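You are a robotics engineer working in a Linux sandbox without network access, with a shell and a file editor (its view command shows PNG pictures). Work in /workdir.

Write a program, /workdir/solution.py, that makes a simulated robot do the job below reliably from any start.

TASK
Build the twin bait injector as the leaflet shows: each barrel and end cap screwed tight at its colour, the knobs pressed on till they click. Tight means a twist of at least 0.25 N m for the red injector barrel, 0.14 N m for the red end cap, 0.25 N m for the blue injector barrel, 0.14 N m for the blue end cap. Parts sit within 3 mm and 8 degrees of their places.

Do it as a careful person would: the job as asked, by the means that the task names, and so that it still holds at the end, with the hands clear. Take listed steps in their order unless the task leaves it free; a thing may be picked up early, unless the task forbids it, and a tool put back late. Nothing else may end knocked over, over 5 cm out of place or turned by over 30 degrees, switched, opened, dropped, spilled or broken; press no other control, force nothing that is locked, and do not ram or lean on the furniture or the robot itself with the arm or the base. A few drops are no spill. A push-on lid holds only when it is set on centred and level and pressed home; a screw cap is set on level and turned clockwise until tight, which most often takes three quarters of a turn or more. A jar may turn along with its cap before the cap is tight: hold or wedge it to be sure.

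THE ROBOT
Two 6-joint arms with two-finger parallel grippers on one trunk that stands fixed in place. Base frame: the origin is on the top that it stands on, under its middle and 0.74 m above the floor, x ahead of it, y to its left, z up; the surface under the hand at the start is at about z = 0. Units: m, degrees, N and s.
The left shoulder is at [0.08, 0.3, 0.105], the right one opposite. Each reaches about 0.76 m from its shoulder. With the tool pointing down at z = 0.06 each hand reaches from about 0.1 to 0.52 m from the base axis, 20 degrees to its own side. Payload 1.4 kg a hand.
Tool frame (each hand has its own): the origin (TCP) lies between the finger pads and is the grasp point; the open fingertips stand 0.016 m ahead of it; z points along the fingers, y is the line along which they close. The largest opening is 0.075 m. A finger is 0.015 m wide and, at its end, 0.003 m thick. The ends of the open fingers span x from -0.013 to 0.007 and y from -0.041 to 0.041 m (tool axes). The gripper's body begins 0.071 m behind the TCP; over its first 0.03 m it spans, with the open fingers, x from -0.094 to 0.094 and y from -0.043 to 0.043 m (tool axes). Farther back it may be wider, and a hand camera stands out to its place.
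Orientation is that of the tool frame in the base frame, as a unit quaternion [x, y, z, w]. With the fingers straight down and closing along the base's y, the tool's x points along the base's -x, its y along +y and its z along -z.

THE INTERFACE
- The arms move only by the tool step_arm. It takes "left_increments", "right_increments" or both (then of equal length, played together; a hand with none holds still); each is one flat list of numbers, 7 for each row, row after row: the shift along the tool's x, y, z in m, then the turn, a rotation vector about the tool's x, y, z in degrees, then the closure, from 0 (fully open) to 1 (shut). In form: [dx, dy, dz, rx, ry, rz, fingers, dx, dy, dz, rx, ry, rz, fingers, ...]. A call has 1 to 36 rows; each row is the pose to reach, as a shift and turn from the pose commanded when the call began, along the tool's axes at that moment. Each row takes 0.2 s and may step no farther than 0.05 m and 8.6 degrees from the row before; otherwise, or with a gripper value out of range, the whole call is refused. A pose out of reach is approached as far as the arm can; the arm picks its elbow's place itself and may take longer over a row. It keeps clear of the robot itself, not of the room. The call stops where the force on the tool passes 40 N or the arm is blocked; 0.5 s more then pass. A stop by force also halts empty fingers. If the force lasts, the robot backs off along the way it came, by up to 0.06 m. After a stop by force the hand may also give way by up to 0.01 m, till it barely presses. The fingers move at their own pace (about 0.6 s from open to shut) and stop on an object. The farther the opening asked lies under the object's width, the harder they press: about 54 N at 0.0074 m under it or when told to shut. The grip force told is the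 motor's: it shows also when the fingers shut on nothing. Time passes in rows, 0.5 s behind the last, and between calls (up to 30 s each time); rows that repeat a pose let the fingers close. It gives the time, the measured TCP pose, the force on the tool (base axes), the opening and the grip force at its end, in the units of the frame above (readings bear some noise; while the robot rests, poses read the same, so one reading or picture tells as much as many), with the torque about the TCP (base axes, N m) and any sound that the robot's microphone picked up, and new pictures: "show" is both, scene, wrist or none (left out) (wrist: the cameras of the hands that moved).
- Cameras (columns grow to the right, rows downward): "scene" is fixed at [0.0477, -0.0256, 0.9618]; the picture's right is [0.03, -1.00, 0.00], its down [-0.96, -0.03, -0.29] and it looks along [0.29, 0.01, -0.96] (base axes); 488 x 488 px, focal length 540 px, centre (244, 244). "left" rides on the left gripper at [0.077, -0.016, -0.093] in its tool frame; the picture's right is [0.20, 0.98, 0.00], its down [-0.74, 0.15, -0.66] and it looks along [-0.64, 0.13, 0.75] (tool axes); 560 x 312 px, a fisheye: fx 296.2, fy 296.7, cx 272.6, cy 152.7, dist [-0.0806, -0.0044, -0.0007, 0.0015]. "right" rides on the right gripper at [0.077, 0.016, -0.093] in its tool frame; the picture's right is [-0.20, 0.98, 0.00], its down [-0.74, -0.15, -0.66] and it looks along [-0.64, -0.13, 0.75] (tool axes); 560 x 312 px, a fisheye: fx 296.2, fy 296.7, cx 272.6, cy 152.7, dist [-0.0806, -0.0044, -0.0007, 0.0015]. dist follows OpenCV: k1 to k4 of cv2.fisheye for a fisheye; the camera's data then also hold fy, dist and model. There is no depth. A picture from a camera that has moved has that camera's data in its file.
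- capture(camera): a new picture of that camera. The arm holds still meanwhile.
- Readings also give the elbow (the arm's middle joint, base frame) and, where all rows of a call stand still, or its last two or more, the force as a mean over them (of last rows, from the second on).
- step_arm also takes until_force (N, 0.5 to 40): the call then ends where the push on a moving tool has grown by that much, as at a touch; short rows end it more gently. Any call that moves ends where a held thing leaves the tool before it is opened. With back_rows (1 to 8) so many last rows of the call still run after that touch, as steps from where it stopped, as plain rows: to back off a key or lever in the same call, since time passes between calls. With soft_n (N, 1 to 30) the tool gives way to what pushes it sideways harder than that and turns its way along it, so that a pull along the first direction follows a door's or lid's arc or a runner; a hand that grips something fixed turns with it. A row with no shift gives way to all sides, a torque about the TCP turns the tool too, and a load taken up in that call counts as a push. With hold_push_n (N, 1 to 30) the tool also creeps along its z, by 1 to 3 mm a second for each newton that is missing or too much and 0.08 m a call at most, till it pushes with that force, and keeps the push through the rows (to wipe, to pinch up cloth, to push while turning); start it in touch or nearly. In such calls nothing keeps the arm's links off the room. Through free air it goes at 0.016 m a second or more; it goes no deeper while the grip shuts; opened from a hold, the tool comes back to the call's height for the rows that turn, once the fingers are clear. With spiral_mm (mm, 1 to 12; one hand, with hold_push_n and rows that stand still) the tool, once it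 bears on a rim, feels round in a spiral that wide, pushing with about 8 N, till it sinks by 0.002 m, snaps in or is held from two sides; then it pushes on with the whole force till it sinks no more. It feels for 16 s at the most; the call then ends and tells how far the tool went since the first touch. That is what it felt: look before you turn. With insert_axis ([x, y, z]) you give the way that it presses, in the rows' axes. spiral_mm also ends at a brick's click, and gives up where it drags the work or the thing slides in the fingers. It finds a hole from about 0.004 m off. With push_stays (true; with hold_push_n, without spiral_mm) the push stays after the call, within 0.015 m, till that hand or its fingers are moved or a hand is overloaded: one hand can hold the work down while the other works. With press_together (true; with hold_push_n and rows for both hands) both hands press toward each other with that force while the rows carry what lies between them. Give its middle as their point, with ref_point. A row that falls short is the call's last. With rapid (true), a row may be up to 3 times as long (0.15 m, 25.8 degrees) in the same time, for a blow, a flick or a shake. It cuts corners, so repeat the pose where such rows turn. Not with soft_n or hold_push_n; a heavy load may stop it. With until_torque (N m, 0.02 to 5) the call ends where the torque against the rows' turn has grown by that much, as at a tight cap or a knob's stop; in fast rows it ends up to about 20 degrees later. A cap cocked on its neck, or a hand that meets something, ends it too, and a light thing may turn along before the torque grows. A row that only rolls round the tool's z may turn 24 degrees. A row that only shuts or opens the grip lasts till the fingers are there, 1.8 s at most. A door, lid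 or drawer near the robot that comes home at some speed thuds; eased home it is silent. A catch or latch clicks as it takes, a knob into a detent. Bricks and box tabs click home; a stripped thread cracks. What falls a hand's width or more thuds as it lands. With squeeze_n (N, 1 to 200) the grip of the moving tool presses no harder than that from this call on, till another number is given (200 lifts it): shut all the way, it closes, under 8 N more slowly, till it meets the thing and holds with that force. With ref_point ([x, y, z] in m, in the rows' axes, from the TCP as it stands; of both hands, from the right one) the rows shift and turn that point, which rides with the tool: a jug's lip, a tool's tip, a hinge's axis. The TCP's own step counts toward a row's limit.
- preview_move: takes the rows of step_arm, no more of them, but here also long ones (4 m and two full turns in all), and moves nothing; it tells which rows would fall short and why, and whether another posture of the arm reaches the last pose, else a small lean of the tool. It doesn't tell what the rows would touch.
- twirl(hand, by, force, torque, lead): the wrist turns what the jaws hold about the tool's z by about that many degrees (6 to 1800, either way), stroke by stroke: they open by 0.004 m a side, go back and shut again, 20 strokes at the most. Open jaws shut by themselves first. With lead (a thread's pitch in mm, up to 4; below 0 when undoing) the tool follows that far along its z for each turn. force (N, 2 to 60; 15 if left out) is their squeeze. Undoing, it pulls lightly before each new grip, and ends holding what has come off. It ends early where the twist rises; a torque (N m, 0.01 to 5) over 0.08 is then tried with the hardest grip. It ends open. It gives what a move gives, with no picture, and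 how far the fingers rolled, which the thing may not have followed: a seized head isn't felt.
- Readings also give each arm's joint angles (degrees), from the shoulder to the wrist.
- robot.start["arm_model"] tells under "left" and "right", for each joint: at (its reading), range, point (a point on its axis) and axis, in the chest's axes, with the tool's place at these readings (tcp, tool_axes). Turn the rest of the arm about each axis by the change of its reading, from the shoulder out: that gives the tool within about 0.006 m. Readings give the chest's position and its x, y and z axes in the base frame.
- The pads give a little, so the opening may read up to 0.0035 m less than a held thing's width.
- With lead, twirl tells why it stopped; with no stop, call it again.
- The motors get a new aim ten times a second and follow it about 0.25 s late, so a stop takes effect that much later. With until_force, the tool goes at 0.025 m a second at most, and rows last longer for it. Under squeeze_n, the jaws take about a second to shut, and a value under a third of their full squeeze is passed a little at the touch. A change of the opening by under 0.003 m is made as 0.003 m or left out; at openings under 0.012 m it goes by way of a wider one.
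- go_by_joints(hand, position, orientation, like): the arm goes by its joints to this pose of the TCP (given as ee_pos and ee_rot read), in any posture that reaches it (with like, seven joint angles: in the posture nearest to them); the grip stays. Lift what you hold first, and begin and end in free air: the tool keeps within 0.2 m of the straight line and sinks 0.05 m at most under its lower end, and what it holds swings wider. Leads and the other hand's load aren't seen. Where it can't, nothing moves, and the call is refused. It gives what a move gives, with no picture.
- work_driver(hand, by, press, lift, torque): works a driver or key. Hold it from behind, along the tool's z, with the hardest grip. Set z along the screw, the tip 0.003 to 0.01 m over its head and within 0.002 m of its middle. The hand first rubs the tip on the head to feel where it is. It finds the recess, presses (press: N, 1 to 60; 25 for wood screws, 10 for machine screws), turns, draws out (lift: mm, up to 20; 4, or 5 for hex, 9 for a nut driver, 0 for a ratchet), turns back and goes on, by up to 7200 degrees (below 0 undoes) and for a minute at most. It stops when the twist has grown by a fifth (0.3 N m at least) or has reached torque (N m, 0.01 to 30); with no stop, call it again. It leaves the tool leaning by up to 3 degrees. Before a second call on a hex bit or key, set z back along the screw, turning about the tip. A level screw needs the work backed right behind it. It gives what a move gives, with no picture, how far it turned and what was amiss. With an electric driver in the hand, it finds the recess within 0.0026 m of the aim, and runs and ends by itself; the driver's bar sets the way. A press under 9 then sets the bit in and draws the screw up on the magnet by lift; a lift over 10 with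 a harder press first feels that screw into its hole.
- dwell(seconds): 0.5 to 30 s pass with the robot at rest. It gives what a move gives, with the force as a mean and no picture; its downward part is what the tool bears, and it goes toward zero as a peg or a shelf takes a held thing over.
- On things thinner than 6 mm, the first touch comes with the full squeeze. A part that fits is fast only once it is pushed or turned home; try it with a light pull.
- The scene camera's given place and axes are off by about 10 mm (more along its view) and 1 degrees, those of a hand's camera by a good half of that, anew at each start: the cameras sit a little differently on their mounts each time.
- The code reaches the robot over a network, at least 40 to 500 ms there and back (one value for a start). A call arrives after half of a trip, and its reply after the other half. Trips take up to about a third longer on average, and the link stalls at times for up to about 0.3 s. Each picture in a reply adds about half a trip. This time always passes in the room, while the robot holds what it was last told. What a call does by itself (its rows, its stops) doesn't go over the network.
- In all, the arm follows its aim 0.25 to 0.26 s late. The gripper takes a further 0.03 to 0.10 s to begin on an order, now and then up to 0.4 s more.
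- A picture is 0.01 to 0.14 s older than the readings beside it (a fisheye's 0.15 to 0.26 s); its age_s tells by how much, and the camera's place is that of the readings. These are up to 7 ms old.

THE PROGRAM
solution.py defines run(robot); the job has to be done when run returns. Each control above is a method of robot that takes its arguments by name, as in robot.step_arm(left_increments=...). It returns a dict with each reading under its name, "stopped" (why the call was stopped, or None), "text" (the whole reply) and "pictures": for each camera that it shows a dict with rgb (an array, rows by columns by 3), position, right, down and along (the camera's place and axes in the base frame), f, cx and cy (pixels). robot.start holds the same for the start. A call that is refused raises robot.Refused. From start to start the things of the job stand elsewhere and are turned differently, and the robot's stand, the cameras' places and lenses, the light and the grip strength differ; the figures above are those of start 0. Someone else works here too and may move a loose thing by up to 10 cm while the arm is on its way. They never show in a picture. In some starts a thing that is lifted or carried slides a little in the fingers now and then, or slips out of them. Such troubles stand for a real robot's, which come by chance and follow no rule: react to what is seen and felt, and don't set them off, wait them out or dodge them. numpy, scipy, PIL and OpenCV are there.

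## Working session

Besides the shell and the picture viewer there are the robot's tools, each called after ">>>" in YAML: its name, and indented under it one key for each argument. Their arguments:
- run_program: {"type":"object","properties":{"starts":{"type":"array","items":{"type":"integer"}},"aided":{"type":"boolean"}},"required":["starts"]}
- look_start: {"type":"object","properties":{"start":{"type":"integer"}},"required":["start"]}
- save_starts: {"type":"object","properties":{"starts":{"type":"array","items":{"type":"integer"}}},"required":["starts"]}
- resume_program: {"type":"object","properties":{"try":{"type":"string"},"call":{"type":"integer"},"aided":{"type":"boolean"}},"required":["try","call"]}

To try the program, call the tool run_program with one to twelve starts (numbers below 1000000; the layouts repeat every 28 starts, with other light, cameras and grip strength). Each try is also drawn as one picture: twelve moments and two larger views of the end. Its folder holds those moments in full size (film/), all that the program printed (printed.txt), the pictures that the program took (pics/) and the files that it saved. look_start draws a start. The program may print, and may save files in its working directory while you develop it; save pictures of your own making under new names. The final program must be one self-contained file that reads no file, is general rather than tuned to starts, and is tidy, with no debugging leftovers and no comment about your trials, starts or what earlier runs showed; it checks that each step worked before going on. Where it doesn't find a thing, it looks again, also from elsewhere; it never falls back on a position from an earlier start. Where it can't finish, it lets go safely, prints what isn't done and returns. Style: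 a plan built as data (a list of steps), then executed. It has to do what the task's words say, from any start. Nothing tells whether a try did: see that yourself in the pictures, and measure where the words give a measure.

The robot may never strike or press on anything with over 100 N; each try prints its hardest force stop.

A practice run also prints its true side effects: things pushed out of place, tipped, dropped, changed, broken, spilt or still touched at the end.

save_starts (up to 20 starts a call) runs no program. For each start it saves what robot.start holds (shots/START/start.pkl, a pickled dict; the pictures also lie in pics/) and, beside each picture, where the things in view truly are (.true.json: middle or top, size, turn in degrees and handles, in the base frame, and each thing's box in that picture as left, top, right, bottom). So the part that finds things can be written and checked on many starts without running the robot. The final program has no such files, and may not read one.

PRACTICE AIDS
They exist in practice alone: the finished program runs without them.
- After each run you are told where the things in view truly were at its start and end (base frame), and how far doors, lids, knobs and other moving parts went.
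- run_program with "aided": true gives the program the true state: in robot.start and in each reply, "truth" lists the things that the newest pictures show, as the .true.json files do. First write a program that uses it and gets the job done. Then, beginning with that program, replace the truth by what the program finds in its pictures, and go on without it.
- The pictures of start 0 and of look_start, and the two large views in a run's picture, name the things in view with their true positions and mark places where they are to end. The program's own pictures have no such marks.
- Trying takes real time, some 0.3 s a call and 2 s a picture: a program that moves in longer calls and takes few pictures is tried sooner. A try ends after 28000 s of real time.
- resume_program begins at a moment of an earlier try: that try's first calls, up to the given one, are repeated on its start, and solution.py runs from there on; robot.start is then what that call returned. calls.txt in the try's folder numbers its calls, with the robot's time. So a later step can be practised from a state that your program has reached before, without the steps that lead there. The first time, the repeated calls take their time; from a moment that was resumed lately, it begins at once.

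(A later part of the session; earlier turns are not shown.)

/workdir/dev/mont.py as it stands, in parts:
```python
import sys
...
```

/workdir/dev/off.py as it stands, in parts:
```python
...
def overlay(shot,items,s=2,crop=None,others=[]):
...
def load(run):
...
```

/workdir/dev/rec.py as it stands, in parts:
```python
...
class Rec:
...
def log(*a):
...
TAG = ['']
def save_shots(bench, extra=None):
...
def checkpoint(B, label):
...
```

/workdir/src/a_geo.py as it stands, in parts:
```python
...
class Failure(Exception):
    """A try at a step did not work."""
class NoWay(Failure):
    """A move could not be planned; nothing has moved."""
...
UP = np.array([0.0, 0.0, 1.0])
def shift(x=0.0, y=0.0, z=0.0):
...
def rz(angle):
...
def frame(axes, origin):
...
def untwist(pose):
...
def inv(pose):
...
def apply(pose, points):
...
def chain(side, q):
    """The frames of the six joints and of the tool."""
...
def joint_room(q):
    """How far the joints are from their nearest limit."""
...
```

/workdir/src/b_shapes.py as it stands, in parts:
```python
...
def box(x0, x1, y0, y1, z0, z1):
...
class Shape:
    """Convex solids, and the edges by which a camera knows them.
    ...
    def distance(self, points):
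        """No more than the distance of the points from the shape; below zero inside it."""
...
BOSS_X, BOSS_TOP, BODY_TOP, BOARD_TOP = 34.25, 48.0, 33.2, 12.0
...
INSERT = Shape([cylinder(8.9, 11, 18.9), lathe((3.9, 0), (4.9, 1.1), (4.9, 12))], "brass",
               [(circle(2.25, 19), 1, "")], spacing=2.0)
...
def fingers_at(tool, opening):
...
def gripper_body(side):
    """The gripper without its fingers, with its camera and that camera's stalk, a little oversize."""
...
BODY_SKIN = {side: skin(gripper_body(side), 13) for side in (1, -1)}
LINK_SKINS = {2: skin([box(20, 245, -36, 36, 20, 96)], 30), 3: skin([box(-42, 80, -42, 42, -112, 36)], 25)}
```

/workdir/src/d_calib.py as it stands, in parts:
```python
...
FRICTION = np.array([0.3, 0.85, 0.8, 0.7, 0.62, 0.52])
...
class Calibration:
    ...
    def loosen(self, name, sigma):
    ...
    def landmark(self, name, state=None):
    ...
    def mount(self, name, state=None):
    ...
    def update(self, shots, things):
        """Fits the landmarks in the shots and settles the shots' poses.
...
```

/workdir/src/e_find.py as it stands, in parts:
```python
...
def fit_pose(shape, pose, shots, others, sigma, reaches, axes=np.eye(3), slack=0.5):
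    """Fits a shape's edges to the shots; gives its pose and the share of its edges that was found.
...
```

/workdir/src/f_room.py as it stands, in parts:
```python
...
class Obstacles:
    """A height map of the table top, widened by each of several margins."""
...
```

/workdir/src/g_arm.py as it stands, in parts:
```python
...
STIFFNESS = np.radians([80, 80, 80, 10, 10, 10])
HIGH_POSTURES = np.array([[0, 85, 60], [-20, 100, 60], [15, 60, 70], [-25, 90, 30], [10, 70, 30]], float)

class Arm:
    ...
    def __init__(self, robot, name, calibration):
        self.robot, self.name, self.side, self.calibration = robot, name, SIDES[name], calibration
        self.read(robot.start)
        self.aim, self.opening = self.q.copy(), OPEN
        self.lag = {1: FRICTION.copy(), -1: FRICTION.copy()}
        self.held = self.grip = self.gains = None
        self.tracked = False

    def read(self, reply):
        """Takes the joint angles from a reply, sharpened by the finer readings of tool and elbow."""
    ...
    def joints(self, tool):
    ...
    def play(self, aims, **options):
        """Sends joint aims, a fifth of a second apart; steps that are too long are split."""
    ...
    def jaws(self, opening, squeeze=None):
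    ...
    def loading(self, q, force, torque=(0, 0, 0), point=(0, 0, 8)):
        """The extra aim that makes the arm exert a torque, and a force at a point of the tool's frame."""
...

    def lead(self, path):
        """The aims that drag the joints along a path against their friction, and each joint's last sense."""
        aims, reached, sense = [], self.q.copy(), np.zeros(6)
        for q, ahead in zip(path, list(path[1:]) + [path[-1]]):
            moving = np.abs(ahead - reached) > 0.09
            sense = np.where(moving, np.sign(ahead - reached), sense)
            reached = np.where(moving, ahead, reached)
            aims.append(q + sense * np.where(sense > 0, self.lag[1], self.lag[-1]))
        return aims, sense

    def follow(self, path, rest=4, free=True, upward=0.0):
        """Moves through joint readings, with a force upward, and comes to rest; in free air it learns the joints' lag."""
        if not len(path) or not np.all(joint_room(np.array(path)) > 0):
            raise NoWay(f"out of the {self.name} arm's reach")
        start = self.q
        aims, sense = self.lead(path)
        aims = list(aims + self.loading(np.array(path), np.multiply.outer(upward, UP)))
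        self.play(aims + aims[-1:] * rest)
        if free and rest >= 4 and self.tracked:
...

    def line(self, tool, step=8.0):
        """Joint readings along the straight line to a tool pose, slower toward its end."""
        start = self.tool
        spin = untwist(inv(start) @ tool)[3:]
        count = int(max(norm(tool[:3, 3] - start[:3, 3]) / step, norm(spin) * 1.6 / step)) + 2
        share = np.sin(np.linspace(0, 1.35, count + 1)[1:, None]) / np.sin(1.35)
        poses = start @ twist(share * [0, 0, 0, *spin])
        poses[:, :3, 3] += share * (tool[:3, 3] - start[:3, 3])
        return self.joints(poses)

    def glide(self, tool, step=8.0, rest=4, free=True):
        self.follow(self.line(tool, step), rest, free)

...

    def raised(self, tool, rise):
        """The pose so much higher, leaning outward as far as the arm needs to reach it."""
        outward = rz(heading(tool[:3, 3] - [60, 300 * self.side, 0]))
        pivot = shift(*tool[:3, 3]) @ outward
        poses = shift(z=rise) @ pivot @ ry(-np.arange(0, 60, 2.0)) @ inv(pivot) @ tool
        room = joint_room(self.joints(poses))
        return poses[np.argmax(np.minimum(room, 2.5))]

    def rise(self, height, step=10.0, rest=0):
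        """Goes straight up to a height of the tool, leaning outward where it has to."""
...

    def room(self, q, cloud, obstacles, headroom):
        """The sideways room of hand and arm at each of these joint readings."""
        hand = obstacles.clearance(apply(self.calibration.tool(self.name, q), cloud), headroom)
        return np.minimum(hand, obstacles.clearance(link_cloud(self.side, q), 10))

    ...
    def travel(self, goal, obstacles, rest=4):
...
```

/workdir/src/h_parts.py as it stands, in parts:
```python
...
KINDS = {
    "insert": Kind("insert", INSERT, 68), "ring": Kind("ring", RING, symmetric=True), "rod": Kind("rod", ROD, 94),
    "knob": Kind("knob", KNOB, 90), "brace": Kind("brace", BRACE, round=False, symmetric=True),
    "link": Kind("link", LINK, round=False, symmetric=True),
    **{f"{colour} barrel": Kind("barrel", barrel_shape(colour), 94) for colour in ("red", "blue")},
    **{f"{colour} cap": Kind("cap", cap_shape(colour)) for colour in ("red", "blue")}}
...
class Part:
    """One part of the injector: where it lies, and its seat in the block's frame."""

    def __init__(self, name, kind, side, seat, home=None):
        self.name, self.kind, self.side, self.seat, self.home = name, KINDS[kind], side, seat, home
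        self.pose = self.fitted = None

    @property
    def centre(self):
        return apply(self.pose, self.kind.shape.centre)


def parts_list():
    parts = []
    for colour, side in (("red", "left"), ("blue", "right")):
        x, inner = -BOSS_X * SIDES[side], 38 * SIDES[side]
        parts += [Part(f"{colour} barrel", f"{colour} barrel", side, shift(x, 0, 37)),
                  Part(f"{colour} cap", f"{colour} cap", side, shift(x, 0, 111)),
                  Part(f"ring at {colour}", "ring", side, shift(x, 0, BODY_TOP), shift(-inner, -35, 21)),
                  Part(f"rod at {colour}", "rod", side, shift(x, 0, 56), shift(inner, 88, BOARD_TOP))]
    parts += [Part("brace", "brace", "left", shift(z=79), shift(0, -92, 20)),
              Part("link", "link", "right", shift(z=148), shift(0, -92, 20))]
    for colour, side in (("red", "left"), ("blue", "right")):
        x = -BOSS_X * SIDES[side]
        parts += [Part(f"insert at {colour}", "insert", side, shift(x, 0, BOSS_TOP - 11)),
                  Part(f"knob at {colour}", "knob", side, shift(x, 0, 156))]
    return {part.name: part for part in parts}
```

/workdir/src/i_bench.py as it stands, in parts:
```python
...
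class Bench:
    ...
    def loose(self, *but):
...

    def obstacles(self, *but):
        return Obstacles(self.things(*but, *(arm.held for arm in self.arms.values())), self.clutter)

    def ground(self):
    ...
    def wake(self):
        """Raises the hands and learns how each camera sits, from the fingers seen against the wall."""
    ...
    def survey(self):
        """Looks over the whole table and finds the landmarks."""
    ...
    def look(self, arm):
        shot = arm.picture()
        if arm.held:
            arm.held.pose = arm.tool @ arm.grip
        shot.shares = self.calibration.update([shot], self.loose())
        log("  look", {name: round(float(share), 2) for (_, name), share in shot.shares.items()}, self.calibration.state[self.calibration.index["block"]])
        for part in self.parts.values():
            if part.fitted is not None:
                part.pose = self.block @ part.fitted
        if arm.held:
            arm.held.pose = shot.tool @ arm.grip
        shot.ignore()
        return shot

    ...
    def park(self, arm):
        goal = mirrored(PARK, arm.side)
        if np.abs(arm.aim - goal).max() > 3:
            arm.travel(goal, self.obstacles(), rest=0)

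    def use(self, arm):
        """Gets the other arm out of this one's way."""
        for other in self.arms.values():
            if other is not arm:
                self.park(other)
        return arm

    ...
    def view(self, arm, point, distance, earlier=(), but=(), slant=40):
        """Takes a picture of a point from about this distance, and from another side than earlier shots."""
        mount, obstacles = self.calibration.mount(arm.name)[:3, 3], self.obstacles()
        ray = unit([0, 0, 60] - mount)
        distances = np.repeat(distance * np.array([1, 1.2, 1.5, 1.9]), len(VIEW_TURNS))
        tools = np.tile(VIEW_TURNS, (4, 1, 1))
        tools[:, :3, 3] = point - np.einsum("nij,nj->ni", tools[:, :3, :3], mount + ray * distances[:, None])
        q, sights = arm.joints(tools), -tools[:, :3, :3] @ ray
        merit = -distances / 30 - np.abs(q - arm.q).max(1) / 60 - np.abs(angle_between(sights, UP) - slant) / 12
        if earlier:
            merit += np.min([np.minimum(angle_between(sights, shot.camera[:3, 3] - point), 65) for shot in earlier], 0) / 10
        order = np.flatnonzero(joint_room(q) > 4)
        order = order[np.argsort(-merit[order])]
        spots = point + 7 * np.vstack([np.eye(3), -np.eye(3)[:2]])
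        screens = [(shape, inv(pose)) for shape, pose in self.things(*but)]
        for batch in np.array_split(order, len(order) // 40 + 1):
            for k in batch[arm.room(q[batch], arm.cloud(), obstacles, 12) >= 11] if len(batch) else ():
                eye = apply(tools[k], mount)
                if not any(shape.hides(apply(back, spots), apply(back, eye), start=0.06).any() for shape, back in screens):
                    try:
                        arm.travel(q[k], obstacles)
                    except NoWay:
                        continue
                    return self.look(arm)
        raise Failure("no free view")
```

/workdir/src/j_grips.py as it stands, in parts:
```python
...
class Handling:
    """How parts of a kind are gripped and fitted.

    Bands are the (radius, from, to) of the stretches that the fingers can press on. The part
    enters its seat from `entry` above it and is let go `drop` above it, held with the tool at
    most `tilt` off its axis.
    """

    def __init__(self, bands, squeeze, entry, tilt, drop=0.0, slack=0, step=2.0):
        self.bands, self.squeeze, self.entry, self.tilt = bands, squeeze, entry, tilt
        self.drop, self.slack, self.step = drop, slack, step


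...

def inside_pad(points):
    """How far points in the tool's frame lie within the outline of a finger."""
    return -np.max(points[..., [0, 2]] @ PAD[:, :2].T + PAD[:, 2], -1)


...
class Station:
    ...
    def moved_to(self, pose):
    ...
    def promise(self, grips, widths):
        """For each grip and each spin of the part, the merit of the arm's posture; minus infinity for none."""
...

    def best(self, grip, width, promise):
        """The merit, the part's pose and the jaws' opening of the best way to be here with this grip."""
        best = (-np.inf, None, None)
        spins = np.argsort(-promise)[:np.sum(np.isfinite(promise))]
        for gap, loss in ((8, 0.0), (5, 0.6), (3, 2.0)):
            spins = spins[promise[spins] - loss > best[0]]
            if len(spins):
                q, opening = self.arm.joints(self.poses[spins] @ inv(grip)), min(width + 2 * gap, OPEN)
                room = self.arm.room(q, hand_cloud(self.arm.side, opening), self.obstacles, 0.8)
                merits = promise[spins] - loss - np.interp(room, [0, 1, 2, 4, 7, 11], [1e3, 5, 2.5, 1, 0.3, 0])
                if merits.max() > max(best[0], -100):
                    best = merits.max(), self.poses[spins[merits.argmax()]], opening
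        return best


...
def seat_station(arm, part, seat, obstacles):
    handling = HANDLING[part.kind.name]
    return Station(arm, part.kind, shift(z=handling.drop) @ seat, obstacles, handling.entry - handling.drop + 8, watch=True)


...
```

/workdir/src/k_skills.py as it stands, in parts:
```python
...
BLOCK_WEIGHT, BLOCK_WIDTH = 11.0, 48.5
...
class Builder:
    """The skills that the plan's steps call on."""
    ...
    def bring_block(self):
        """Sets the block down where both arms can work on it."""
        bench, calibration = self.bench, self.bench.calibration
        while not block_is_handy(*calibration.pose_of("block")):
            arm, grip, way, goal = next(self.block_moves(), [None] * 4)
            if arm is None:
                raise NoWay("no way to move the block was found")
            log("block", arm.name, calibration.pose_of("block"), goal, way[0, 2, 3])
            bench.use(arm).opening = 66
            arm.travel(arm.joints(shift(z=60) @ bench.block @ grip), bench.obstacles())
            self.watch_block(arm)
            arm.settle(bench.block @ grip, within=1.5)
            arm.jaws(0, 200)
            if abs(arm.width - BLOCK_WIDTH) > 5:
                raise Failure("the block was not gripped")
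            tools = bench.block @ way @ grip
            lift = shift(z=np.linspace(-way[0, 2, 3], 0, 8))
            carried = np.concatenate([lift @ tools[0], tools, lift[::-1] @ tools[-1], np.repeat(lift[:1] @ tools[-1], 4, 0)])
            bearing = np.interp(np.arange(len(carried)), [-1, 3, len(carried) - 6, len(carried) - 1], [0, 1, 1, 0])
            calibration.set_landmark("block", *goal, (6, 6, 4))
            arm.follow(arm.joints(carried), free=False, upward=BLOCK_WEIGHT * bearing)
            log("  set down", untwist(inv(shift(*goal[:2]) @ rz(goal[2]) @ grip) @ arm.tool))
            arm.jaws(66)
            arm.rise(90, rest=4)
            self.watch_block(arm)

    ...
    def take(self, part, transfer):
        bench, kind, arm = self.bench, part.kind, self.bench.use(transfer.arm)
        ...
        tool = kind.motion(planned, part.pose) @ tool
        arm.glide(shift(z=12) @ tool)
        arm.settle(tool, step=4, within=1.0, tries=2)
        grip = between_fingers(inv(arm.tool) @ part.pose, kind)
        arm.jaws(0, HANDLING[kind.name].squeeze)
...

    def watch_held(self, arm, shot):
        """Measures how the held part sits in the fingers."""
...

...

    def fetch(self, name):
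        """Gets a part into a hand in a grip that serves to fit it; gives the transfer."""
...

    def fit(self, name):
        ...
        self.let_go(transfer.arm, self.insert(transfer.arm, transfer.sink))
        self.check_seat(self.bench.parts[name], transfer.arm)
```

View /workdir/v/a.png

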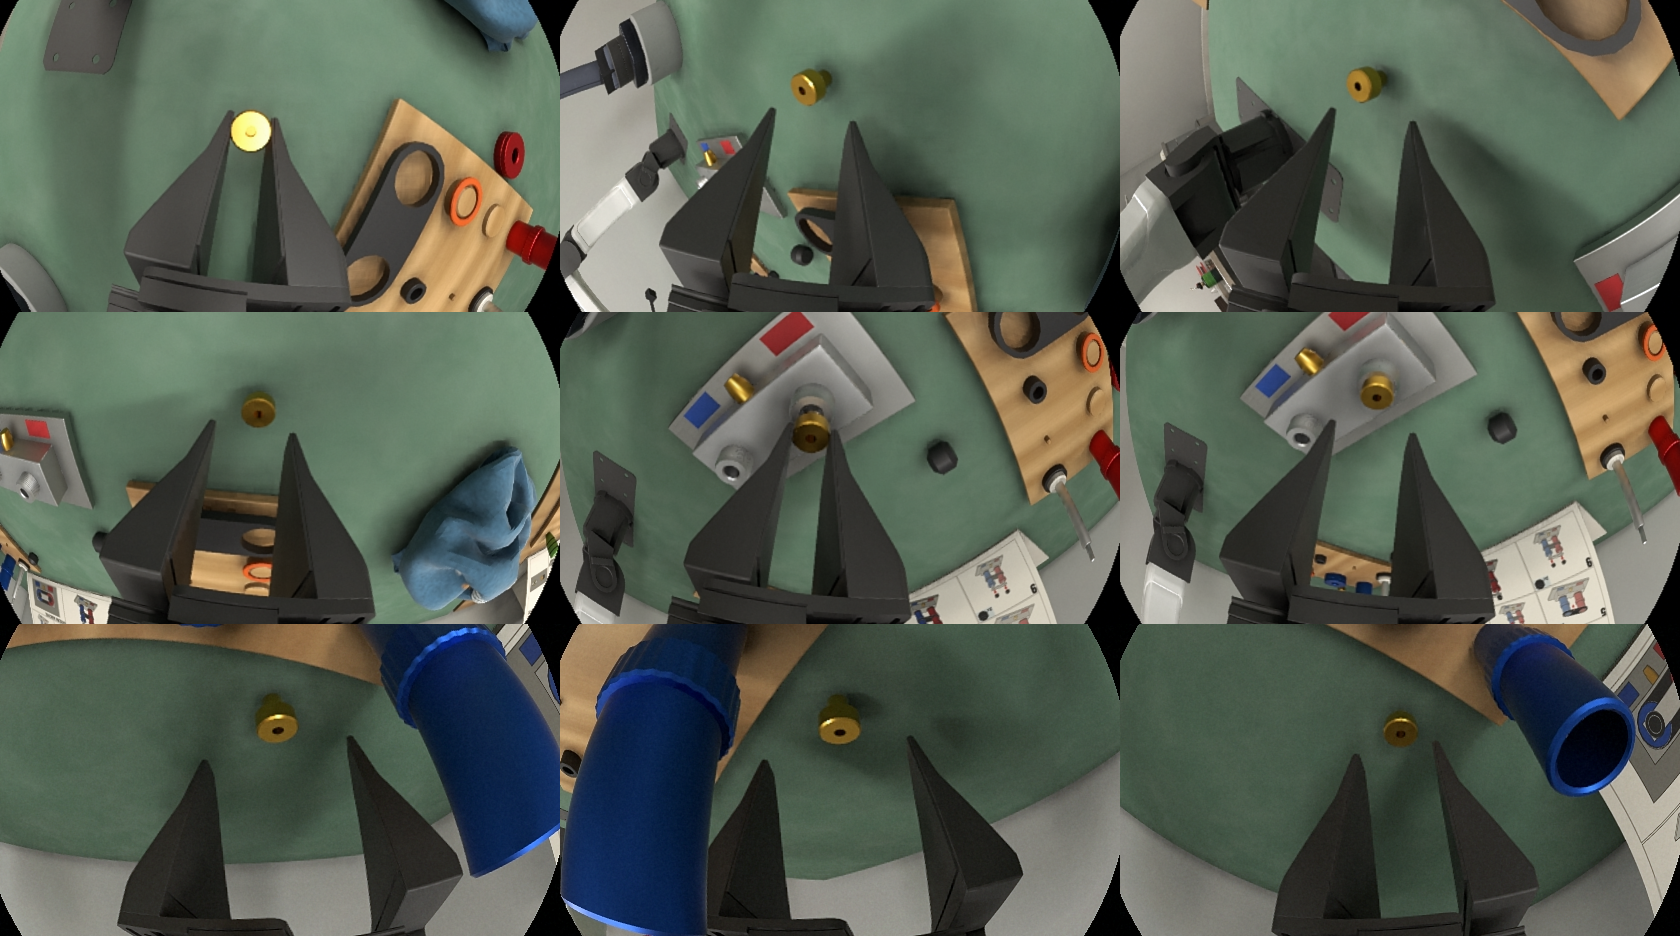

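```bash
cd /workdir && python3 - <<'EOF'
import re
def sub(path, old, new, count=1):
    t = open(path).read(); assert old in t, (path, old[:60]); open(path, 'w').write(t.replace(old, new, count))
def cut(path, start, end, new):
    t = open(path).read(); i = t.index(start); j = t.index(end, i) if end else len(t); open(path, 'w').write(t[:i] + new + t[j:])
open('dev/ed.py','w').write('''def sub(path, old, new, count=1):
    path = '/workdir/src/' + path; t = open(path).read(); assert old in t, (path, old[:60]); open(path, 'w').write(t.replace(old, new, count))
def cut(path, start, end, new):
    path = '/workdir/src/' + path; t = open(path).read(); i = t.index(start); j = t.index(end, i) if end else len(t); open(path, 'w').write(t[:i] + new + t[j:])
''')
g='src/g_arm.py'
sub(g, "HIGH_POSTURES =", """LAG = np.array([0.42, 1.0, 0.92, 0.72, 0.6, 0.54])
RUN_IN = np.array([0.7, 1.3, -0.7, 0.7, -0.7, 0.7])
SWINGING = np.array([True, False, False, False, True, True])
SHOULDER = np.eye(6)[1]
FINGERTIPS = np.array([0, 0, 15.0])
HIGH_POSTURES =""")
sub(g, "        self.lag = {1: FRICTION.copy(), -1: FRICTION.copy()}\n", "        self.trim = np.zeros(6)\n")
cut(g, "    def lead(self", "    def line(self", '''    def lead(self, path):
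        """The aims that drag the joints along a path against their friction."""
        aims, reached, sense = [], self.q.copy(), np.zeros(6)
        for q, ahead in zip(path, list(path[1:]) + [path[-1]]):
            moving = np.abs(ahead - reached) > 0.12
            sense = np.where(moving, np.sign(ahead - reached), sense)
            reached = np.where(moving, ahead, reached)
            aims.append(q + sense * LAG)
        return np.array(aims)

    def follow(self, path, rest=4, force=(0, 0, 0), torque=(0, 0, 0)):
        """Moves through joint readings while it exerts a force and a torque, and comes to rest."""
        if not len(path) or not np.all(joint_room(np.array(path)) > 0):
            raise NoWay(f"out of the {self.name} arm's reach")
        aims = list(self.lead(path) + self.loading(np.array(path), force, torque))
        self.play(aims + aims[-1:] * rest)

''')
cut(g, "    def glide(self", "    def raised(self", '''    def glide(self, tool, step=8.0, rest=4, push=0.0):
        self.follow(self.line(tool, step), rest, -push * UP)

    def arc(self, point):
        """How a point of the tool's frame moves for one degree of the shoulder alone."""
        shoulder = chain(self.side, self.q)[1]
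        return np.radians(np.cross(shoulder[:3, 1], apply(self.tool, point) - shoulder[:3, 3]))

    def settle(self, tool, within, tries, above=0.0, point=FINGERTIPS):
        """Comes to rest so far above a pose that the shoulder alone can lower a point to its place in it.

        The joints stick and slip, but end alike if each takes the same short run. That run is
        repeated, by the joints that are off, until the point is within the given distance.
        """
        goal, running = self.joints(tool) + SHOULDER * above / self.arc(point)[2], np.ones(6, bool)
        if not joint_room(np.array([goal, goal - RUN_IN])).min() > 0:
            raise NoWay(f"out of the {self.name} arm's reach")
        for _ in range(tries):
            lag = np.sign(RUN_IN) * LAG
            back, end = goal - RUN_IN - lag, goal + lag + self.trim
            rows = [np.where(SHOULDER, back, self.q), back, back, back, *np.linspace(end - RUN_IN, end, 4), *[end] * 4]
            self.play(np.where(running, rows, self.aim))
            self.trim = np.clip(self.trim + 0.4 * running * (goal - self.joints(self.tool)), -0.5, 0.5)
            error, arc = apply(self.tool, point) - apply(tool, point), self.arc(point)
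            outward, across, _ = apply(rz(-self.q[0]), error - arc * error[2] / arc[2])
            log("  settle", np.array([outward, across, error[2] - above]), self.trim)
            running = np.where(SWINGING, abs(across) > within, abs(outward) > within or abs(error[2] - above) > 1.3)
            if not running.any():
                return

    def dip(self, depth, point=FINGERTIPS):
        """Lowers a point by the shoulder alone, with the other joints braced for a light touch."""
        braced = np.where(SWINGING, self.aim, self.q + self.loading(self.q, -2.5 * UP))
        aims = [np.where(SHOULDER, self.q + LAG - share * depth / self.arc(point)[2], braced) for share in (0.3, 0.65, 1)]
        self.play(aims + aims[-1:] * 4)

''')
sub(g, "    def room(self, q", '''    def hand(self):
        """The shapes of the hand, for what they hide from the other camera."""
        return [(BODIES[self.side], self.tool)] + fingers_at(self.tool, self.width)

    def keep_out(self):
        """The space around and above this arm that the other arm stays out of."""
        frames = chain(self.side, self.q)
        return [(shape, shift(z=500) @ frames[link]) for link, shape in KEEP_OUT.items()]

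    def room(self, q''')
sub('src/b_shapes.py', "LINK_SKINS =", """BODIES = {side: Shape(gripper_body(side), edged=0) for side in (1, -1)}
KEEP_OUT = {1: Shape([box(-70, 70, -70, 70, 0, 264)], edged=0), 2: Shape([box(-40, 300, -70, 70, -20, 110)], edged=0),
            6: Shape([box(-120, 130, -72, 72, -280, -60), box(-50, 50, -60, 60, -60, 20)], edged=0)}
LINK_SKINS =""")

b='src/i_bench.py'
sub(b, '''    def obstacles(self, *but):
        return Obstacles(self.things(*but, *(arm.held for arm in self.arms.values())), self.clutter)
''', '''    def other(self, arm):
        return next(other for other in self.arms.values() if other is not arm)

    def obstacles(self, *but, beside=None):
        things = self.things(*but, *(arm.held for arm in self.arms.values()))
        return Obstacles(things + (beside.keep_out() if beside else []), self.clutter)
''')
sub(b, "self.calibration.update([shot], self.loose())", "self.calibration.update([shot], self.loose() + self.other(arm).hand())")
sub(b, "            arm.travel(goal, self.obstacles(), rest=0)", "            arm.travel(goal, self.obstacles(beside=self.other(arm)), rest=0)")
sub(b, '''        for other in self.arms.values():
            if other is not arm:
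                self.park(other)
        return arm''', '''        self.park(self.other(arm))
        return arm''')
sub(b, "mount, obstacles = self.calibration.mount(arm.name)[:3, 3], self.obstacles()", "mount, obstacles = self.calibration.mount(arm.name)[:3, 3], self.obstacles(beside=self.other(arm))")
sub(b, "for shape, pose in self.things(*but)]\n        for batch", "for shape, pose in self.things(*but) + self.other(arm).hand()[:1]]\n        for batch")

j='src/j_grips.py'
cut(j, "    Bands are the (radius", "def inside_pad", '''    Bands are the (radius, from, to) of the stretches that the fingers can press on. The part is
    clear of everything at `entry` above its seat, passes its tightest fit at `gate`, where it has
    `play` to each side, and is let go at `drop`, held with the tool at most `tilt` off its axis.
    """

    def __init__(self, bands, squeeze, entry, gate, play, tilt, drop=0.0, slack=0, step=2.0):
        self.bands, self.squeeze, self.entry, self.gate, self.play = bands, squeeze, entry, gate, play
        self.tilt, self.drop, self.slack, self.step = tilt, drop, slack, step


HANDLING = {
    "insert": Handling([(8.9, 11, 19), (4.9, 1, 11)], 15, entry=11, gate=11, play=1.2, tilt=45, drop=3, slack=5),
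    "ring": Handling([(18, 0.4, 4)], 5, entry=23, gate=15, play=0.8, tilt=20, drop=5, step=1.0),
    "barrel": Handling([(19.2, 29.6, 41.7), (16.35, 0, 29.6), (16.35, 41.7, 85)], 30, entry=19, gate=11, play=1.2, tilt=0, step=6.0),
    "brace": Handling([(22, 0, 8)], 25, entry=43, gate=43, play=0.7, tilt=20),
    "rod": Handling([(12.5, 0, 12), (5.9, 12, 92)], 25, entry=66, gate=66, play=0.6, tilt=40, step=8.0),
    "cap": Handling([(20.8, 0.4, 16)], 20, entry=54, gate=24, play=0.7, tilt=30, slack=20),
    "link": Handling([(9.9, 0, 8)], 25, entry=18, gate=18, play=0.7, tilt=30),
    "knob": Handling([(12, 5, 17)], 30, entry=10, gate=10, play=0.6, tilt=35, slack=12)}


''')
sub(j, "    def best(self, grip, width, promise):", "    def best(self, grip, width, promise, headroom=1.8):")
sub(j, "self.obstacles, 0.8)", "self.obstacles, headroom)")
sub(j, "obstacles, handling.entry - handling.drop + 8, watch=True)", "obstacles, handling.entry - handling.drop + 10, watch=True)")

h='src/h_parts.py'
sub(h, '''    def __init__(self, name, kind, side, seat, home=None):
        self.name, self.kind, self.side, self.seat, self.home = name, KINDS[kind], side, seat, home''',
'''    def __init__(self, name, kind, side, seat, home=None, guides=()):
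        self.name, self.kind, self.side, self.seat, self.home = name, KINDS[kind], side, seat, home
        self.guides = guides''')
sub(h, "where it lies, and its seat in the block's frame.", "where it lies, its seat in the block's frame, and the parts that it goes onto.")
sub(h, "side, shift(x, 0, 111)),", 'side, shift(x, 0, 111), guides=[f"rod at {colour}"]),')
sub(h, "shift(inner, 88, BOARD_TOP))]", 'shift(inner, 88, BOARD_TOP), [f"{colour} barrel"])]')
sub(h, "shift(z=79), shift(0, -92, 20))", 'shift(z=79), shift(0, -92, 20), ["red barrel", "blue barrel"])')
sub(h, "shift(z=148), shift(0, -92, 20))", 'shift(z=148), shift(0, -92, 20), ["rod at red", "rod at blue"])')
sub(h, '"knob", side, shift(x, 0, 156))]', '"knob", side, shift(x, 0, 156), guides=[f"rod at {colour}"])]')

k='src/k_skills.py'
sub(k, "            arm.settle(bench.block @ grip, within=1.5)\n", "            arm.glide(shift(z=6) @ bench.block @ grip, rest=0)\n            arm.settle(bench.block @ grip, 1.5, 2)\n")
sub(k, "free=False, upward=BLOCK_WEIGHT * bearing)", "force=BLOCK_WEIGHT * np.outer(bearing, UP))")
sub(k, "        arm.glide(shift(z=12) @ tool)\n        arm.settle(tool, step=4, within=1.0, tries=2)\n", "        arm.glide(shift(z=6) @ tool, step=6, rest=0)\n        arm.settle(tool, 1.0, 4)\n")
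cut(k, "    def watch_held(self", "    def fetch(self", '''    def watch_held(self, arm, shots):
        """Measures how the held part sits in the fingers."""
        part, tool = arm.held, arm.tool
        others, across = self.bench.things(part) + arm.hand(), 0.7
        fits = []
        for sigma, reaches in (((1.2, across, 1.2, 0.7, 2, 0.7), (4, 3, 2, 1.5)), ((4, across, 4, 0.7, 8, 0.7), (16, 11, 7, 5, 3, 2, 1.5))):
            fits.append(fit_pose(part.kind.shape, tool @ arm.grip, shots, others, sigma, reaches, tool[:3, :3], 0.15))
            log("  held", fits[-1][1], untwist(inv(tool) @ fits[-1][0] @ inv(arm.grip)))
            if fits[-1][1] > 0.6:
                break
        pose, share = max(fits, key=lambda fit: fit[1])
        if share < 0.4:
            raise Failure(f"the {part.name} is not seen in the fingers")
        part.pose, arm.grip = pose, inv(tool) @ pose

    def carry(self, arm, station):
        """Brings the held part over a station; gives the pose for it there and the opening to let it go with."""
        width = arm.width + 1
        for higher in (0, 2, 4):
            raised = station.moved_to(shift(z=higher) @ station.pose)
            _, pose, opening = raised.best(arm.grip, width, raised.promise(arm.grip[None], np.array([width]))[0], 0.3)
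            if pose is not None:
                hover = shift(z=station.rise - higher) @ pose @ inv(arm.grip)
                arm.travel(arm.joints(arm.raised(hover, 15)), station.obstacles, rest=0)
                arm.glide(hover, step=5)
                return pose, opening
        raise NoWay(f"the {arm.held.name} cannot be set down with this grip")

    def let_go(self, arm, opening):
        part, part.pose = arm.held, arm.tool @ arm.grip
        arm.jaws(opening)
        arm.held = None
        arm.rise(max(arm.tool[2, 3], apply(part.pose, part.kind.rim)[:, 2].max()) + 32, step=6, rest=4)

    def set_down(self, arm, station):
        pose, opening = self.carry(arm, station)
        self.watch_held(arm, [self.bench.look(arm)])
        arm.glide(shift(z=6) @ pose @ inv(arm.grip), step=5)
        arm.glide(shift(z=-1.5) @ pose @ inv(arm.grip), step=2)
        self.let_go(arm, opening)

    def sight(self, arm, part, point=None):
        """Pictures of a part at the block from both hands, brought in line with the parts that it goes onto.

        With a point, the free hand first finds a place from which it sees that point.
        """
        bench, watcher = self.bench, self.bench.other(arm)
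        guides = [bench.parts[name] for name in part.guides]
        shots = [bench.look(arm)]
        shots.append(bench.look(watcher) if point is None else bench.view(watcher, point, 190, shots, [part, *guides], 65))
        if all(shot.shares.get((shot, "block"), 0) < 0.55 for shot in shots):
            raise Failure("the block is not where it was")
        for shot in shots if guides else ():
            fits = [fit_pose(guide.kind.shape, guide.pose, [shot], bench.things(guide) + arm.hand(),
                             (0.8, 0.8, 0.5, 0.2, 0.2, 0.1), (3, 2, 1.5), slack=0.01) for guide in guides]
            errors = [pose[:3, 3] - guide.pose[:3, 3] for guide, (pose, share) in zip(guides, fits) if share > 0.4]
            log("  guides", [share for _, share in fits], errors)
            if errors:
                shot.settle(*shift(*-np.mean(errors, 0)) @ np.array([shot.tool, shot.camera]))
        return shots

    def insert(self, arm, station):
        """Lines the held part up over its seat by sight and lowers it; where it lands on a rim, it tries again."""
        bench, part = self.bench, arm.held
        handling = HANDLING[part.kind.name]
        pose, opening = self.carry(arm, station)
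        spin = inv(bench.block @ part.seat) @ pose
        drop, spin[2, 3] = spin[2, 3], 0

        def tool_at(height):
            return bench.block @ part.seat @ shift(z=height) @ spin @ inv(arm.grip)

        def height():
            return (inv(bench.block @ part.seat) @ arm.tool @ arm.grip)[2, 3]

        self.watch_held(arm, self.sight(arm, part, apply(tool_at(handling.entry + 8) @ arm.grip, [0, 0, 0])))
        if handling.entry > handling.gate:
            arm.settle(tool_at(handling.entry), 1.5, 3, 4, arm.grip[:3, 3])
        arm.glide(tool_at(handling.gate + 8), step=4, rest=0)
        for attempt in range(10):
            arm.settle(tool_at(handling.gate), 1.0, 1, 3.5, arm.grip[:3, 3])
            self.watch_held(arm, self.sight(arm, part))
            arm.settle(tool_at(handling.gate), 0.45 * handling.play, 7, 3.5, arm.grip[:3, 3])
            arm.dip(height() - handling.gate + 5, arm.grip[:3, 3])
            log("  dipped", height() - handling.gate, untwist(inv(tool_at(height())) @ arm.tool))
            if height() < handling.gate - 2.5:
                arm.glide(tool_at(drop), step=3, push=1)
                log("  lowered", height() - drop, untwist(inv(tool_at(height())) @ arm.tool))
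                return opening
            bench.calibration.loosen("block", (0.3, 0.3, 0.2))
        raise Failure(f"the {part.name} does not go into its place")

    def check_seat(self, part, arm):
        bench = self.bench
        bench.calibration.loosen("block", (0.5, 0.5, 0.3))
        part.pose = bench.block @ part.seat
        shots = self.sight(arm, part)
        pose, share = fit_pose(part.kind.shape, part.pose, shots, bench.things(part) + arm.hand(), (0.7, 0.7, 4, 2, 2, 1), (10, 7, 5, 3, 2, 1.5), slack=0.15)
        part.pose, part.fitted = pose, inv(bench.block) @ pose
        log("check", part.name, share, untwist(inv(part.seat) @ part.fitted))

''')
sub(k, "        self.check_seat(self.bench.parts[name], transfer.arm)", "        self.check_seat(self.bench.parts[name], transfer.arm)\n        self.bench.use(transfer.arm)")
EOF
cat > dev/e9.py <<'EOF'
def run(robot):
    global REC
    REC = Rec(robot); B = Builder(REC); b = B.bench
    try:
        TAG[0] = 'park'; b.wake(); TAG[0] = 'survey'; b.survey(); TAG[0] = ''
        checkpoint(B, 'surveyed'); B.bring_block(); checkpoint(B, 'block')
        for n in ('insert at red', 'insert at blue', 'ring at red', 'ring at blue'):
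            B.fit(n); checkpoint(B, n)
        t = B.fetch('red barrel'); checkpoint(B, 'fetched'); B.insert(t.arm, t.sink); checkpoint(B, 'barrel on')
    except Exception: log(traceback.format_exc())
    save_shots(b)
EOF
dev/build.sh dev/rec.py dev/e9.py
```

```text
2045 solution.py
```

>>> run_program:
  starts: [24,11]
  aided: true

```text
start 24: the program ran to its end; ended at 323 s after 133 calls; force stops 0; side effects: none; picture: runs/018_start24/film.png
truly, at the start (base frame, m): blending block middle [0.288, 0.044, 0.024], turned -152.0 degrees; nozzle insert middle [0.24, 0.371, 0.01], turned -84.0 degrees; seal ring middle [0.274, 0.301, 0.023], turned -90.0 degrees; plunger rod middle [0.397, 0.225, 0.067], turned -90.0 degrees; barrel brace middle [0.217, 0.264, 0.024], turned -90.0 degrees; nozzle insert middle [0.31, -0.145, 0.01], turned 46.0 degrees; seal ring middle [0.236, -0.294, 0.023], turned -86.0 degrees; plunger rod middle [0.354, -0.21, 0.067], turned -86.0 degrees; link bar middle [0.177, -0.259, 0.024], turned -86.0 degrees; red injector barrel middle [0.397, 0.301, 0.055], turned -90.0 degrees; red end cap middle [0.313, 0.367, 0.008], turned 126.0 degrees; push knob middle [0.342, 0.266, 0.023], turned 98.0 degrees; blue injector barrel middle [0.38, -0.304, 0.031], turned -167.0 degrees; blue end cap middle [0.312, -0.34, 0.015], turned -160.0 degrees; push knob middle [0.249, -0.124, 0.012], turned 174.0 degrees; injector parts board middle [0.309, 0.263, 0.012], turned -90.0 degrees
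truly, at the end (base frame, m): blending block middle [0.229, 0.026, 0.024], turned -90.0 degrees; nozzle insert middle [0.228, 0.061, 0.048], turned 119.0 degrees; seal ring middle [0.274, 0.301, 0.023], turned -94.0 degrees; plunger rod middle [0.397, 0.225, 0.067], turned -90.0 degrees; barrel brace middle [0.217, 0.264, 0.024], turned -90.0 degrees; nozzle insert middle [0.228, -0.007, 0.048], turned 60.0 degrees; seal ring middle [0.236, -0.294, 0.023], turned -86.0 degrees; plunger rod middle [0.354, -0.21, 0.067], turned -86.0 degrees; link bar middle [0.177, -0.259, 0.024], turned -86.0 degrees; red injector barrel middle [0.397, 0.301, 0.055], turned -90.0 degrees; red end cap middle [0.313, 0.367, 0.008], turned 126.0 degrees; push knob middle [0.342, 0.266, 0.023], turned 98.0 degrees; blue injector barrel middle [0.38, -0.304, 0.031], turned -167.0 degrees; blue end cap middle [0.312, -0.34, 0.015], turned -160.0 degrees; push knob middle [0.249, -0.124, 0.012], turned 174.0 degrees; injector parts board middle [0.309, 0.263, 0.012], turned -90.0 degrees

start 11: the program ran to its end; ended at 343 s after 132 calls; force stops 0; side effects: none; picture: runs/018_start11/film.png
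truly, at the start (base frame, m): blending block middle [0.294, 0.01, 0.024], turned -134.0 degrees; nozzle insert middle [0.461, 0.17, 0.01], turned 137.0 degrees; seal ring middle [0.326, 0.282, 0.023], turned -83.0 degrees; plunger rod middle [0.457, 0.222, 0.067], turned -83.0 degrees; barrel brace middle [0.274, 0.238, 0.024], turned -83.0 degrees; nozzle insert middle [0.306, -0.382, 0.01], turned 121.0 degrees; seal ring middle [0.347, -0.296, 0.023], turned -96.0 degrees; plunger rod middle [0.477, -0.233, 0.067], turned -96.0 degrees; link bar middle [0.294, -0.253, 0.024], turned -96.0 degrees; red injector barrel middle [0.572, 0.316, 0.019], turned -166.0 degrees; red end cap middle [0.386, 0.29, 0.02], turned -83.0 degrees; push knob middle [0.363, 0.132, 0.011], turned -5.0 degrees; blue injector barrel middle [0.469, -0.308, 0.055], turned -96.0 degrees; blue end cap middle [0.408, -0.302, 0.02], turned -96.0 degrees; push knob middle [0.408, -0.19, 0.023], turned 82.0 degrees; injector parts board middle [0.365, 0.249, 0.012], turned -83.0 degrees
truly, at the end (base frame, m): blending block middle [0.227, -0.003, 0.024], turned -89.0 degrees; seal ring middle [0.326, 0.283, 0.023], turned -80.0 degrees; plunger rod middle [0.457, 0.222, 0.067], turned -83.0 degrees; barrel brace middle [0.274, 0.238, 0.024], turned -83.0 degrees; nozzle insert middle [0.227, -0.037, 0.048], turned -159.0 degrees; seal ring middle [0.347, -0.296, 0.023], turned -96.0 degrees; plunger rod middle [0.477, -0.233, 0.067], turned -96.0 degrees; link bar middle [0.294, -0.253, 0.024], turned -96.0 degrees; red injector barrel middle [0.572, 0.316, 0.019], turned -166.0 degrees; red end cap middle [0.386, 0.29, 0.02], turned -83.0 degrees; push knob middle [0.363, 0.132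, 0.011], turned -5.0 degrees; blue injector barrel middle [0.469, -0.308, 0.055], turned -96.0 degrees; blue end cap middle [0.408, -0.302, 0.02], turned -96.0 degrees; injector parts board middle [0.365, 0.249, 0.012], turned -83.0 degrees; blue t-shirt middle [0.354, 0.487, 0.03], its own corners (two of the hem, then the upper outer ends) [[0.388, 0.6, 0.003], [0.296, 0.492, 0.002], [0.311, 0.478, 0.014], [0.429, 0.526, 0.001]], the middle of its top edge [0.325, 0.424, 0.005], 19% lying open; injector parts board middle [0.385, -0.262, 0.012], turned -96.0 degrees
```

```bash
cd /workdir && cut -c1-150 runs/018_start24/log.txt | grep -v "look {" | grep -v "\^\^\|File"; tail -n 12 runs/018_start11/log.txt | cut -c1-150
```

```text
  50    96   19 CHECKPOINT 50 surveyed
  50    96   19 block left [283.92  42.43 207.81] [225.  30. -90.] 24.0
  54   126   19   settle [-1.54 -1.02 -0.01] [ 0.04  0.12 -0.15  0.01  0.06  0.04]
  55   129   19   settle [-1.17 -0.87 -0.37] [ 0.04  0.1  -0.15 -0.1   0.06  0.04]
  58   140   19   set down [-6.58 -0.87  0.5  -0.15 -1.27  0.35]
  61   145   19 CHECKPOINT 61 block
  65   158   20 inspect insert at red 2 0.77 0.15 [237.08 370.49   0.73] 1.11 56.47
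  65   158   21 plan insert at red left 1.74 True [224.22  59.88  40.  ] [  0.5   0.   26.    0.  180.    0. ]
  67   166   21 take insert at red 0.79 [-0.  0.  0.] [-0.85  0.28  0.13]
  69   171   21   settle [ 0.57  0.92 -1.28] [ 0.04 -0.02 -0.18 -0.03 -0.05  0.1 ]
  70   174   21   gripped 16.7 17.8 [ 0.23  0.    1.28  0.   -0.2   0.  ]
  76   189   22   held 0.91 [ 0.25  0.35  1.6   0.14 -2.    0.01]
  78   194   22   settle [-1.12 -1.13 -1.49] [ 0.06 -0.   -0.32  0.03  0.04 -0.01]
  80   194   22   held 0.55 [-0.21 -0.01  0.49 -0.02 -0.18 -0.  ]
  80   194   22   held 0.77 [-0.47 -0.   -0.19  0.12  1.32  0.01]
  81   198   22   settle [-0.34 -0.59 -0.86] [ 0.09 -0.07 -0.33 -0.    0.07  0.06]
  82   201   22   settle [ 0.22 -0.03 -0.45] [ 0.13 -0.07 -0.33 -0.    0.    0.01]
  83   203   22   dipped -5.42 [ 0.65  0.11  0.01  1.02  0.2  -0.32]
  84   205   22   lowered -0.41 [ 0.63 -0.25  0.01 -0.07  0.01 -0.13]
  88   210   23 check insert at red 0.47 [ 0.19 -0.14  3.09 -0.73 -0.26  0.06]
  89   215   23 CHECKPOINT 89 insert at red
  94   230   24 inspect insert at blue 2 0.76 0.42 [ 306.06 -147.37    0.18] 1.72 176.01
  94   230   24 plan insert at blue right 1.72 True [223.73  -8.89  40.  ] [  0.5   0.   26.    0.  180.    0. ]
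  96   236   25 take insert at blue 0.9 [-0.  0.  0.] [-0.22  0.01  0.25]
  98   241   25   settle [-1.63 -0.68 -0.84] [ 0.12 -0.06 -0.04 -0.09 -0.09  0.08]
  99   245   25   settle [-1.18 -0.84 -0.86] [ 0.12 -0.05 -0.15 -0.09 -0.09  0.08]
 100   248   25   settle [-0.07 -0.95 -0.33] [ 0.12 -0.06 -0.17 -0.07 -0.09  0.08]
 101   250   25   gripped 16.7 17.8 [ 0.39  0.    0.33  0.   -0.06  0.  ]
 107   262   25   held 0.76 [ 0.41  0.28  0.59  0.08  0.62 -0.  ]
 109   267   25   settle [-0.66 -0.32 -0.42] [ 0.15 -0.04 -0.25 -0.04 -0.1   0.02]
 111   267   26   held 0.86 [ 0.53  0.18  0.28  0.06 -0.24 -0.01]
 112   271   26   settle [ 0.22  0.57 -0.38] [ 0.12  0.01 -0.35  0.07 -0.12  0.02]
 113   274   26   settle [-0.73  0.28 -0.41] [ 0.13  0.01 -0.35  0.07 -0.15  0.09]
 114   277   26   settle [-1.13  0.04 -0.05] [ 0.13  0.09 -0.46  0.09 -0.15  0.09]
 115   280   26   settle [ 0.39 -0.22  0.3 ] [ 0.13  0.03 -0.36  0.02 -0.15  0.09]
 116   282   26   dipped -5.9 [ 0.04  0.21  0.02  0.33  1.04 -0.38]
 117   284   26   lowered -1.18 [ 0.61  0.04  0.    0.16  0.27 -0.16]
 121   289   26 check insert at blue 0.71 [-0.06 -0.24  0.37 -0.48 -0.63 -0.01]
 122   294   26 CHECKPOINT 122 insert at blue
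 127   308   27 inspect ring at red 2 0.83 0 [269.97 301.44  21.23] 0.35 51.92
 127   308   27 plan ring at red left 2.21 True [224.33  59.64  38.2 ] [  0.5   0.   13.    0.  180.    0. ]
 129   313   28 take ring at red 0.8 [-0.  0.  0.] [ 0.6   0.03 -0.45]
 131   318   28   settle [ 0.5   0.36 -0.46] [ 0.1  -0.19 -0.27 -0.02  0.01  0.07]
 132   321   28   gripped 35.3 36 [-0.31  0.    0.45  0.   -0.18  0.  ]
 133   323   28 Traceback (most recent call last):
    B.fit(n); checkpoint(B, n)
    transfer = self.fetch(name)
    self.take(part, transfer)
    arm.rise(arm.tool[2, 3] + 35, step=6)
    self.follow(path[np.cumprod(joint_room(path) > 0) > 0], rest)
    self.play(aims + aims[-1:] * rest)
    q0, a0, t0 = self.q.copy(), self.aim.copy(), REC.t; _play(self, aims, **o)
    raise Failure(f"the {self.name} arm was stopped: {self.reply['stopped']}")
<run_path>.Failure: the left arm was stopped: stopped in row 6 (left hand): the held thing left the tool; the commanded pose is now the measured one

    self.follow(path[np.cumprod(joint_room(path) > 0) > 0], rest)
    ~~~~~~~~~~~^^^^^^^^^^^^^^^^^^^^^^^^^^^^^^^^^^^^^^^^^^^^^^^^^^
  File "solution.py", line 995, in follow
    self.play(aims + aims[-1:] * rest)
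    ~~~~~~~~~^^^^^^^^^^^^^^^^^^^^^^^^^
  File "solution.py", line 2031, in _pl
    q0, a0, t0 = self.q.copy(), self.aim.copy(), REC.t; _play(self, aims, **o)
                                                        ~~~~~^^^^^^^^^^^^^^^^^
  File "solution.py", line 961, in play
    raise Failure(f"the {self.name} arm was stopped: {self.reply['stopped']}")
<run_path>.Failure: the left arm was stopped: stopped in row 5 (left hand): the held thing left the tool; the commanded pose is now the measured one
```

```bash
cd /workdir && cat > /tmp/a.py <<'EOF'
exec(open('/workdir/dev/off.py').read())
cal,S,D=load('018_start24'); P=parts_list(); blk=cal.landmark('block')
ims=[overlay(s,[(INSERT,blk@P['insert at red'].seat)],1) for s in S if s.n in (74,76,79,80,87,88)]
print([s.n for s in S if s.n>70])
cr=[overlay(s,[(INSERT,blk@P['insert at red'].seat)],4,140) for s in S if s.n in (74,76,79,80,87,88)]
cv2.imwrite('/workdir/v/a.png',np.vstack([np.hstack(ims[i:i+3]) for i in range(0,len(ims)-2,3)]+[np.hstack(cr)])[...,::-1])
EOF
python3 /tmp/a.py
```

```text
[74, 76, 79, 80, 87, 88, 92, 94, 96, 105, 107, 110, 111, 120, 121, 125, 127, 129]
```

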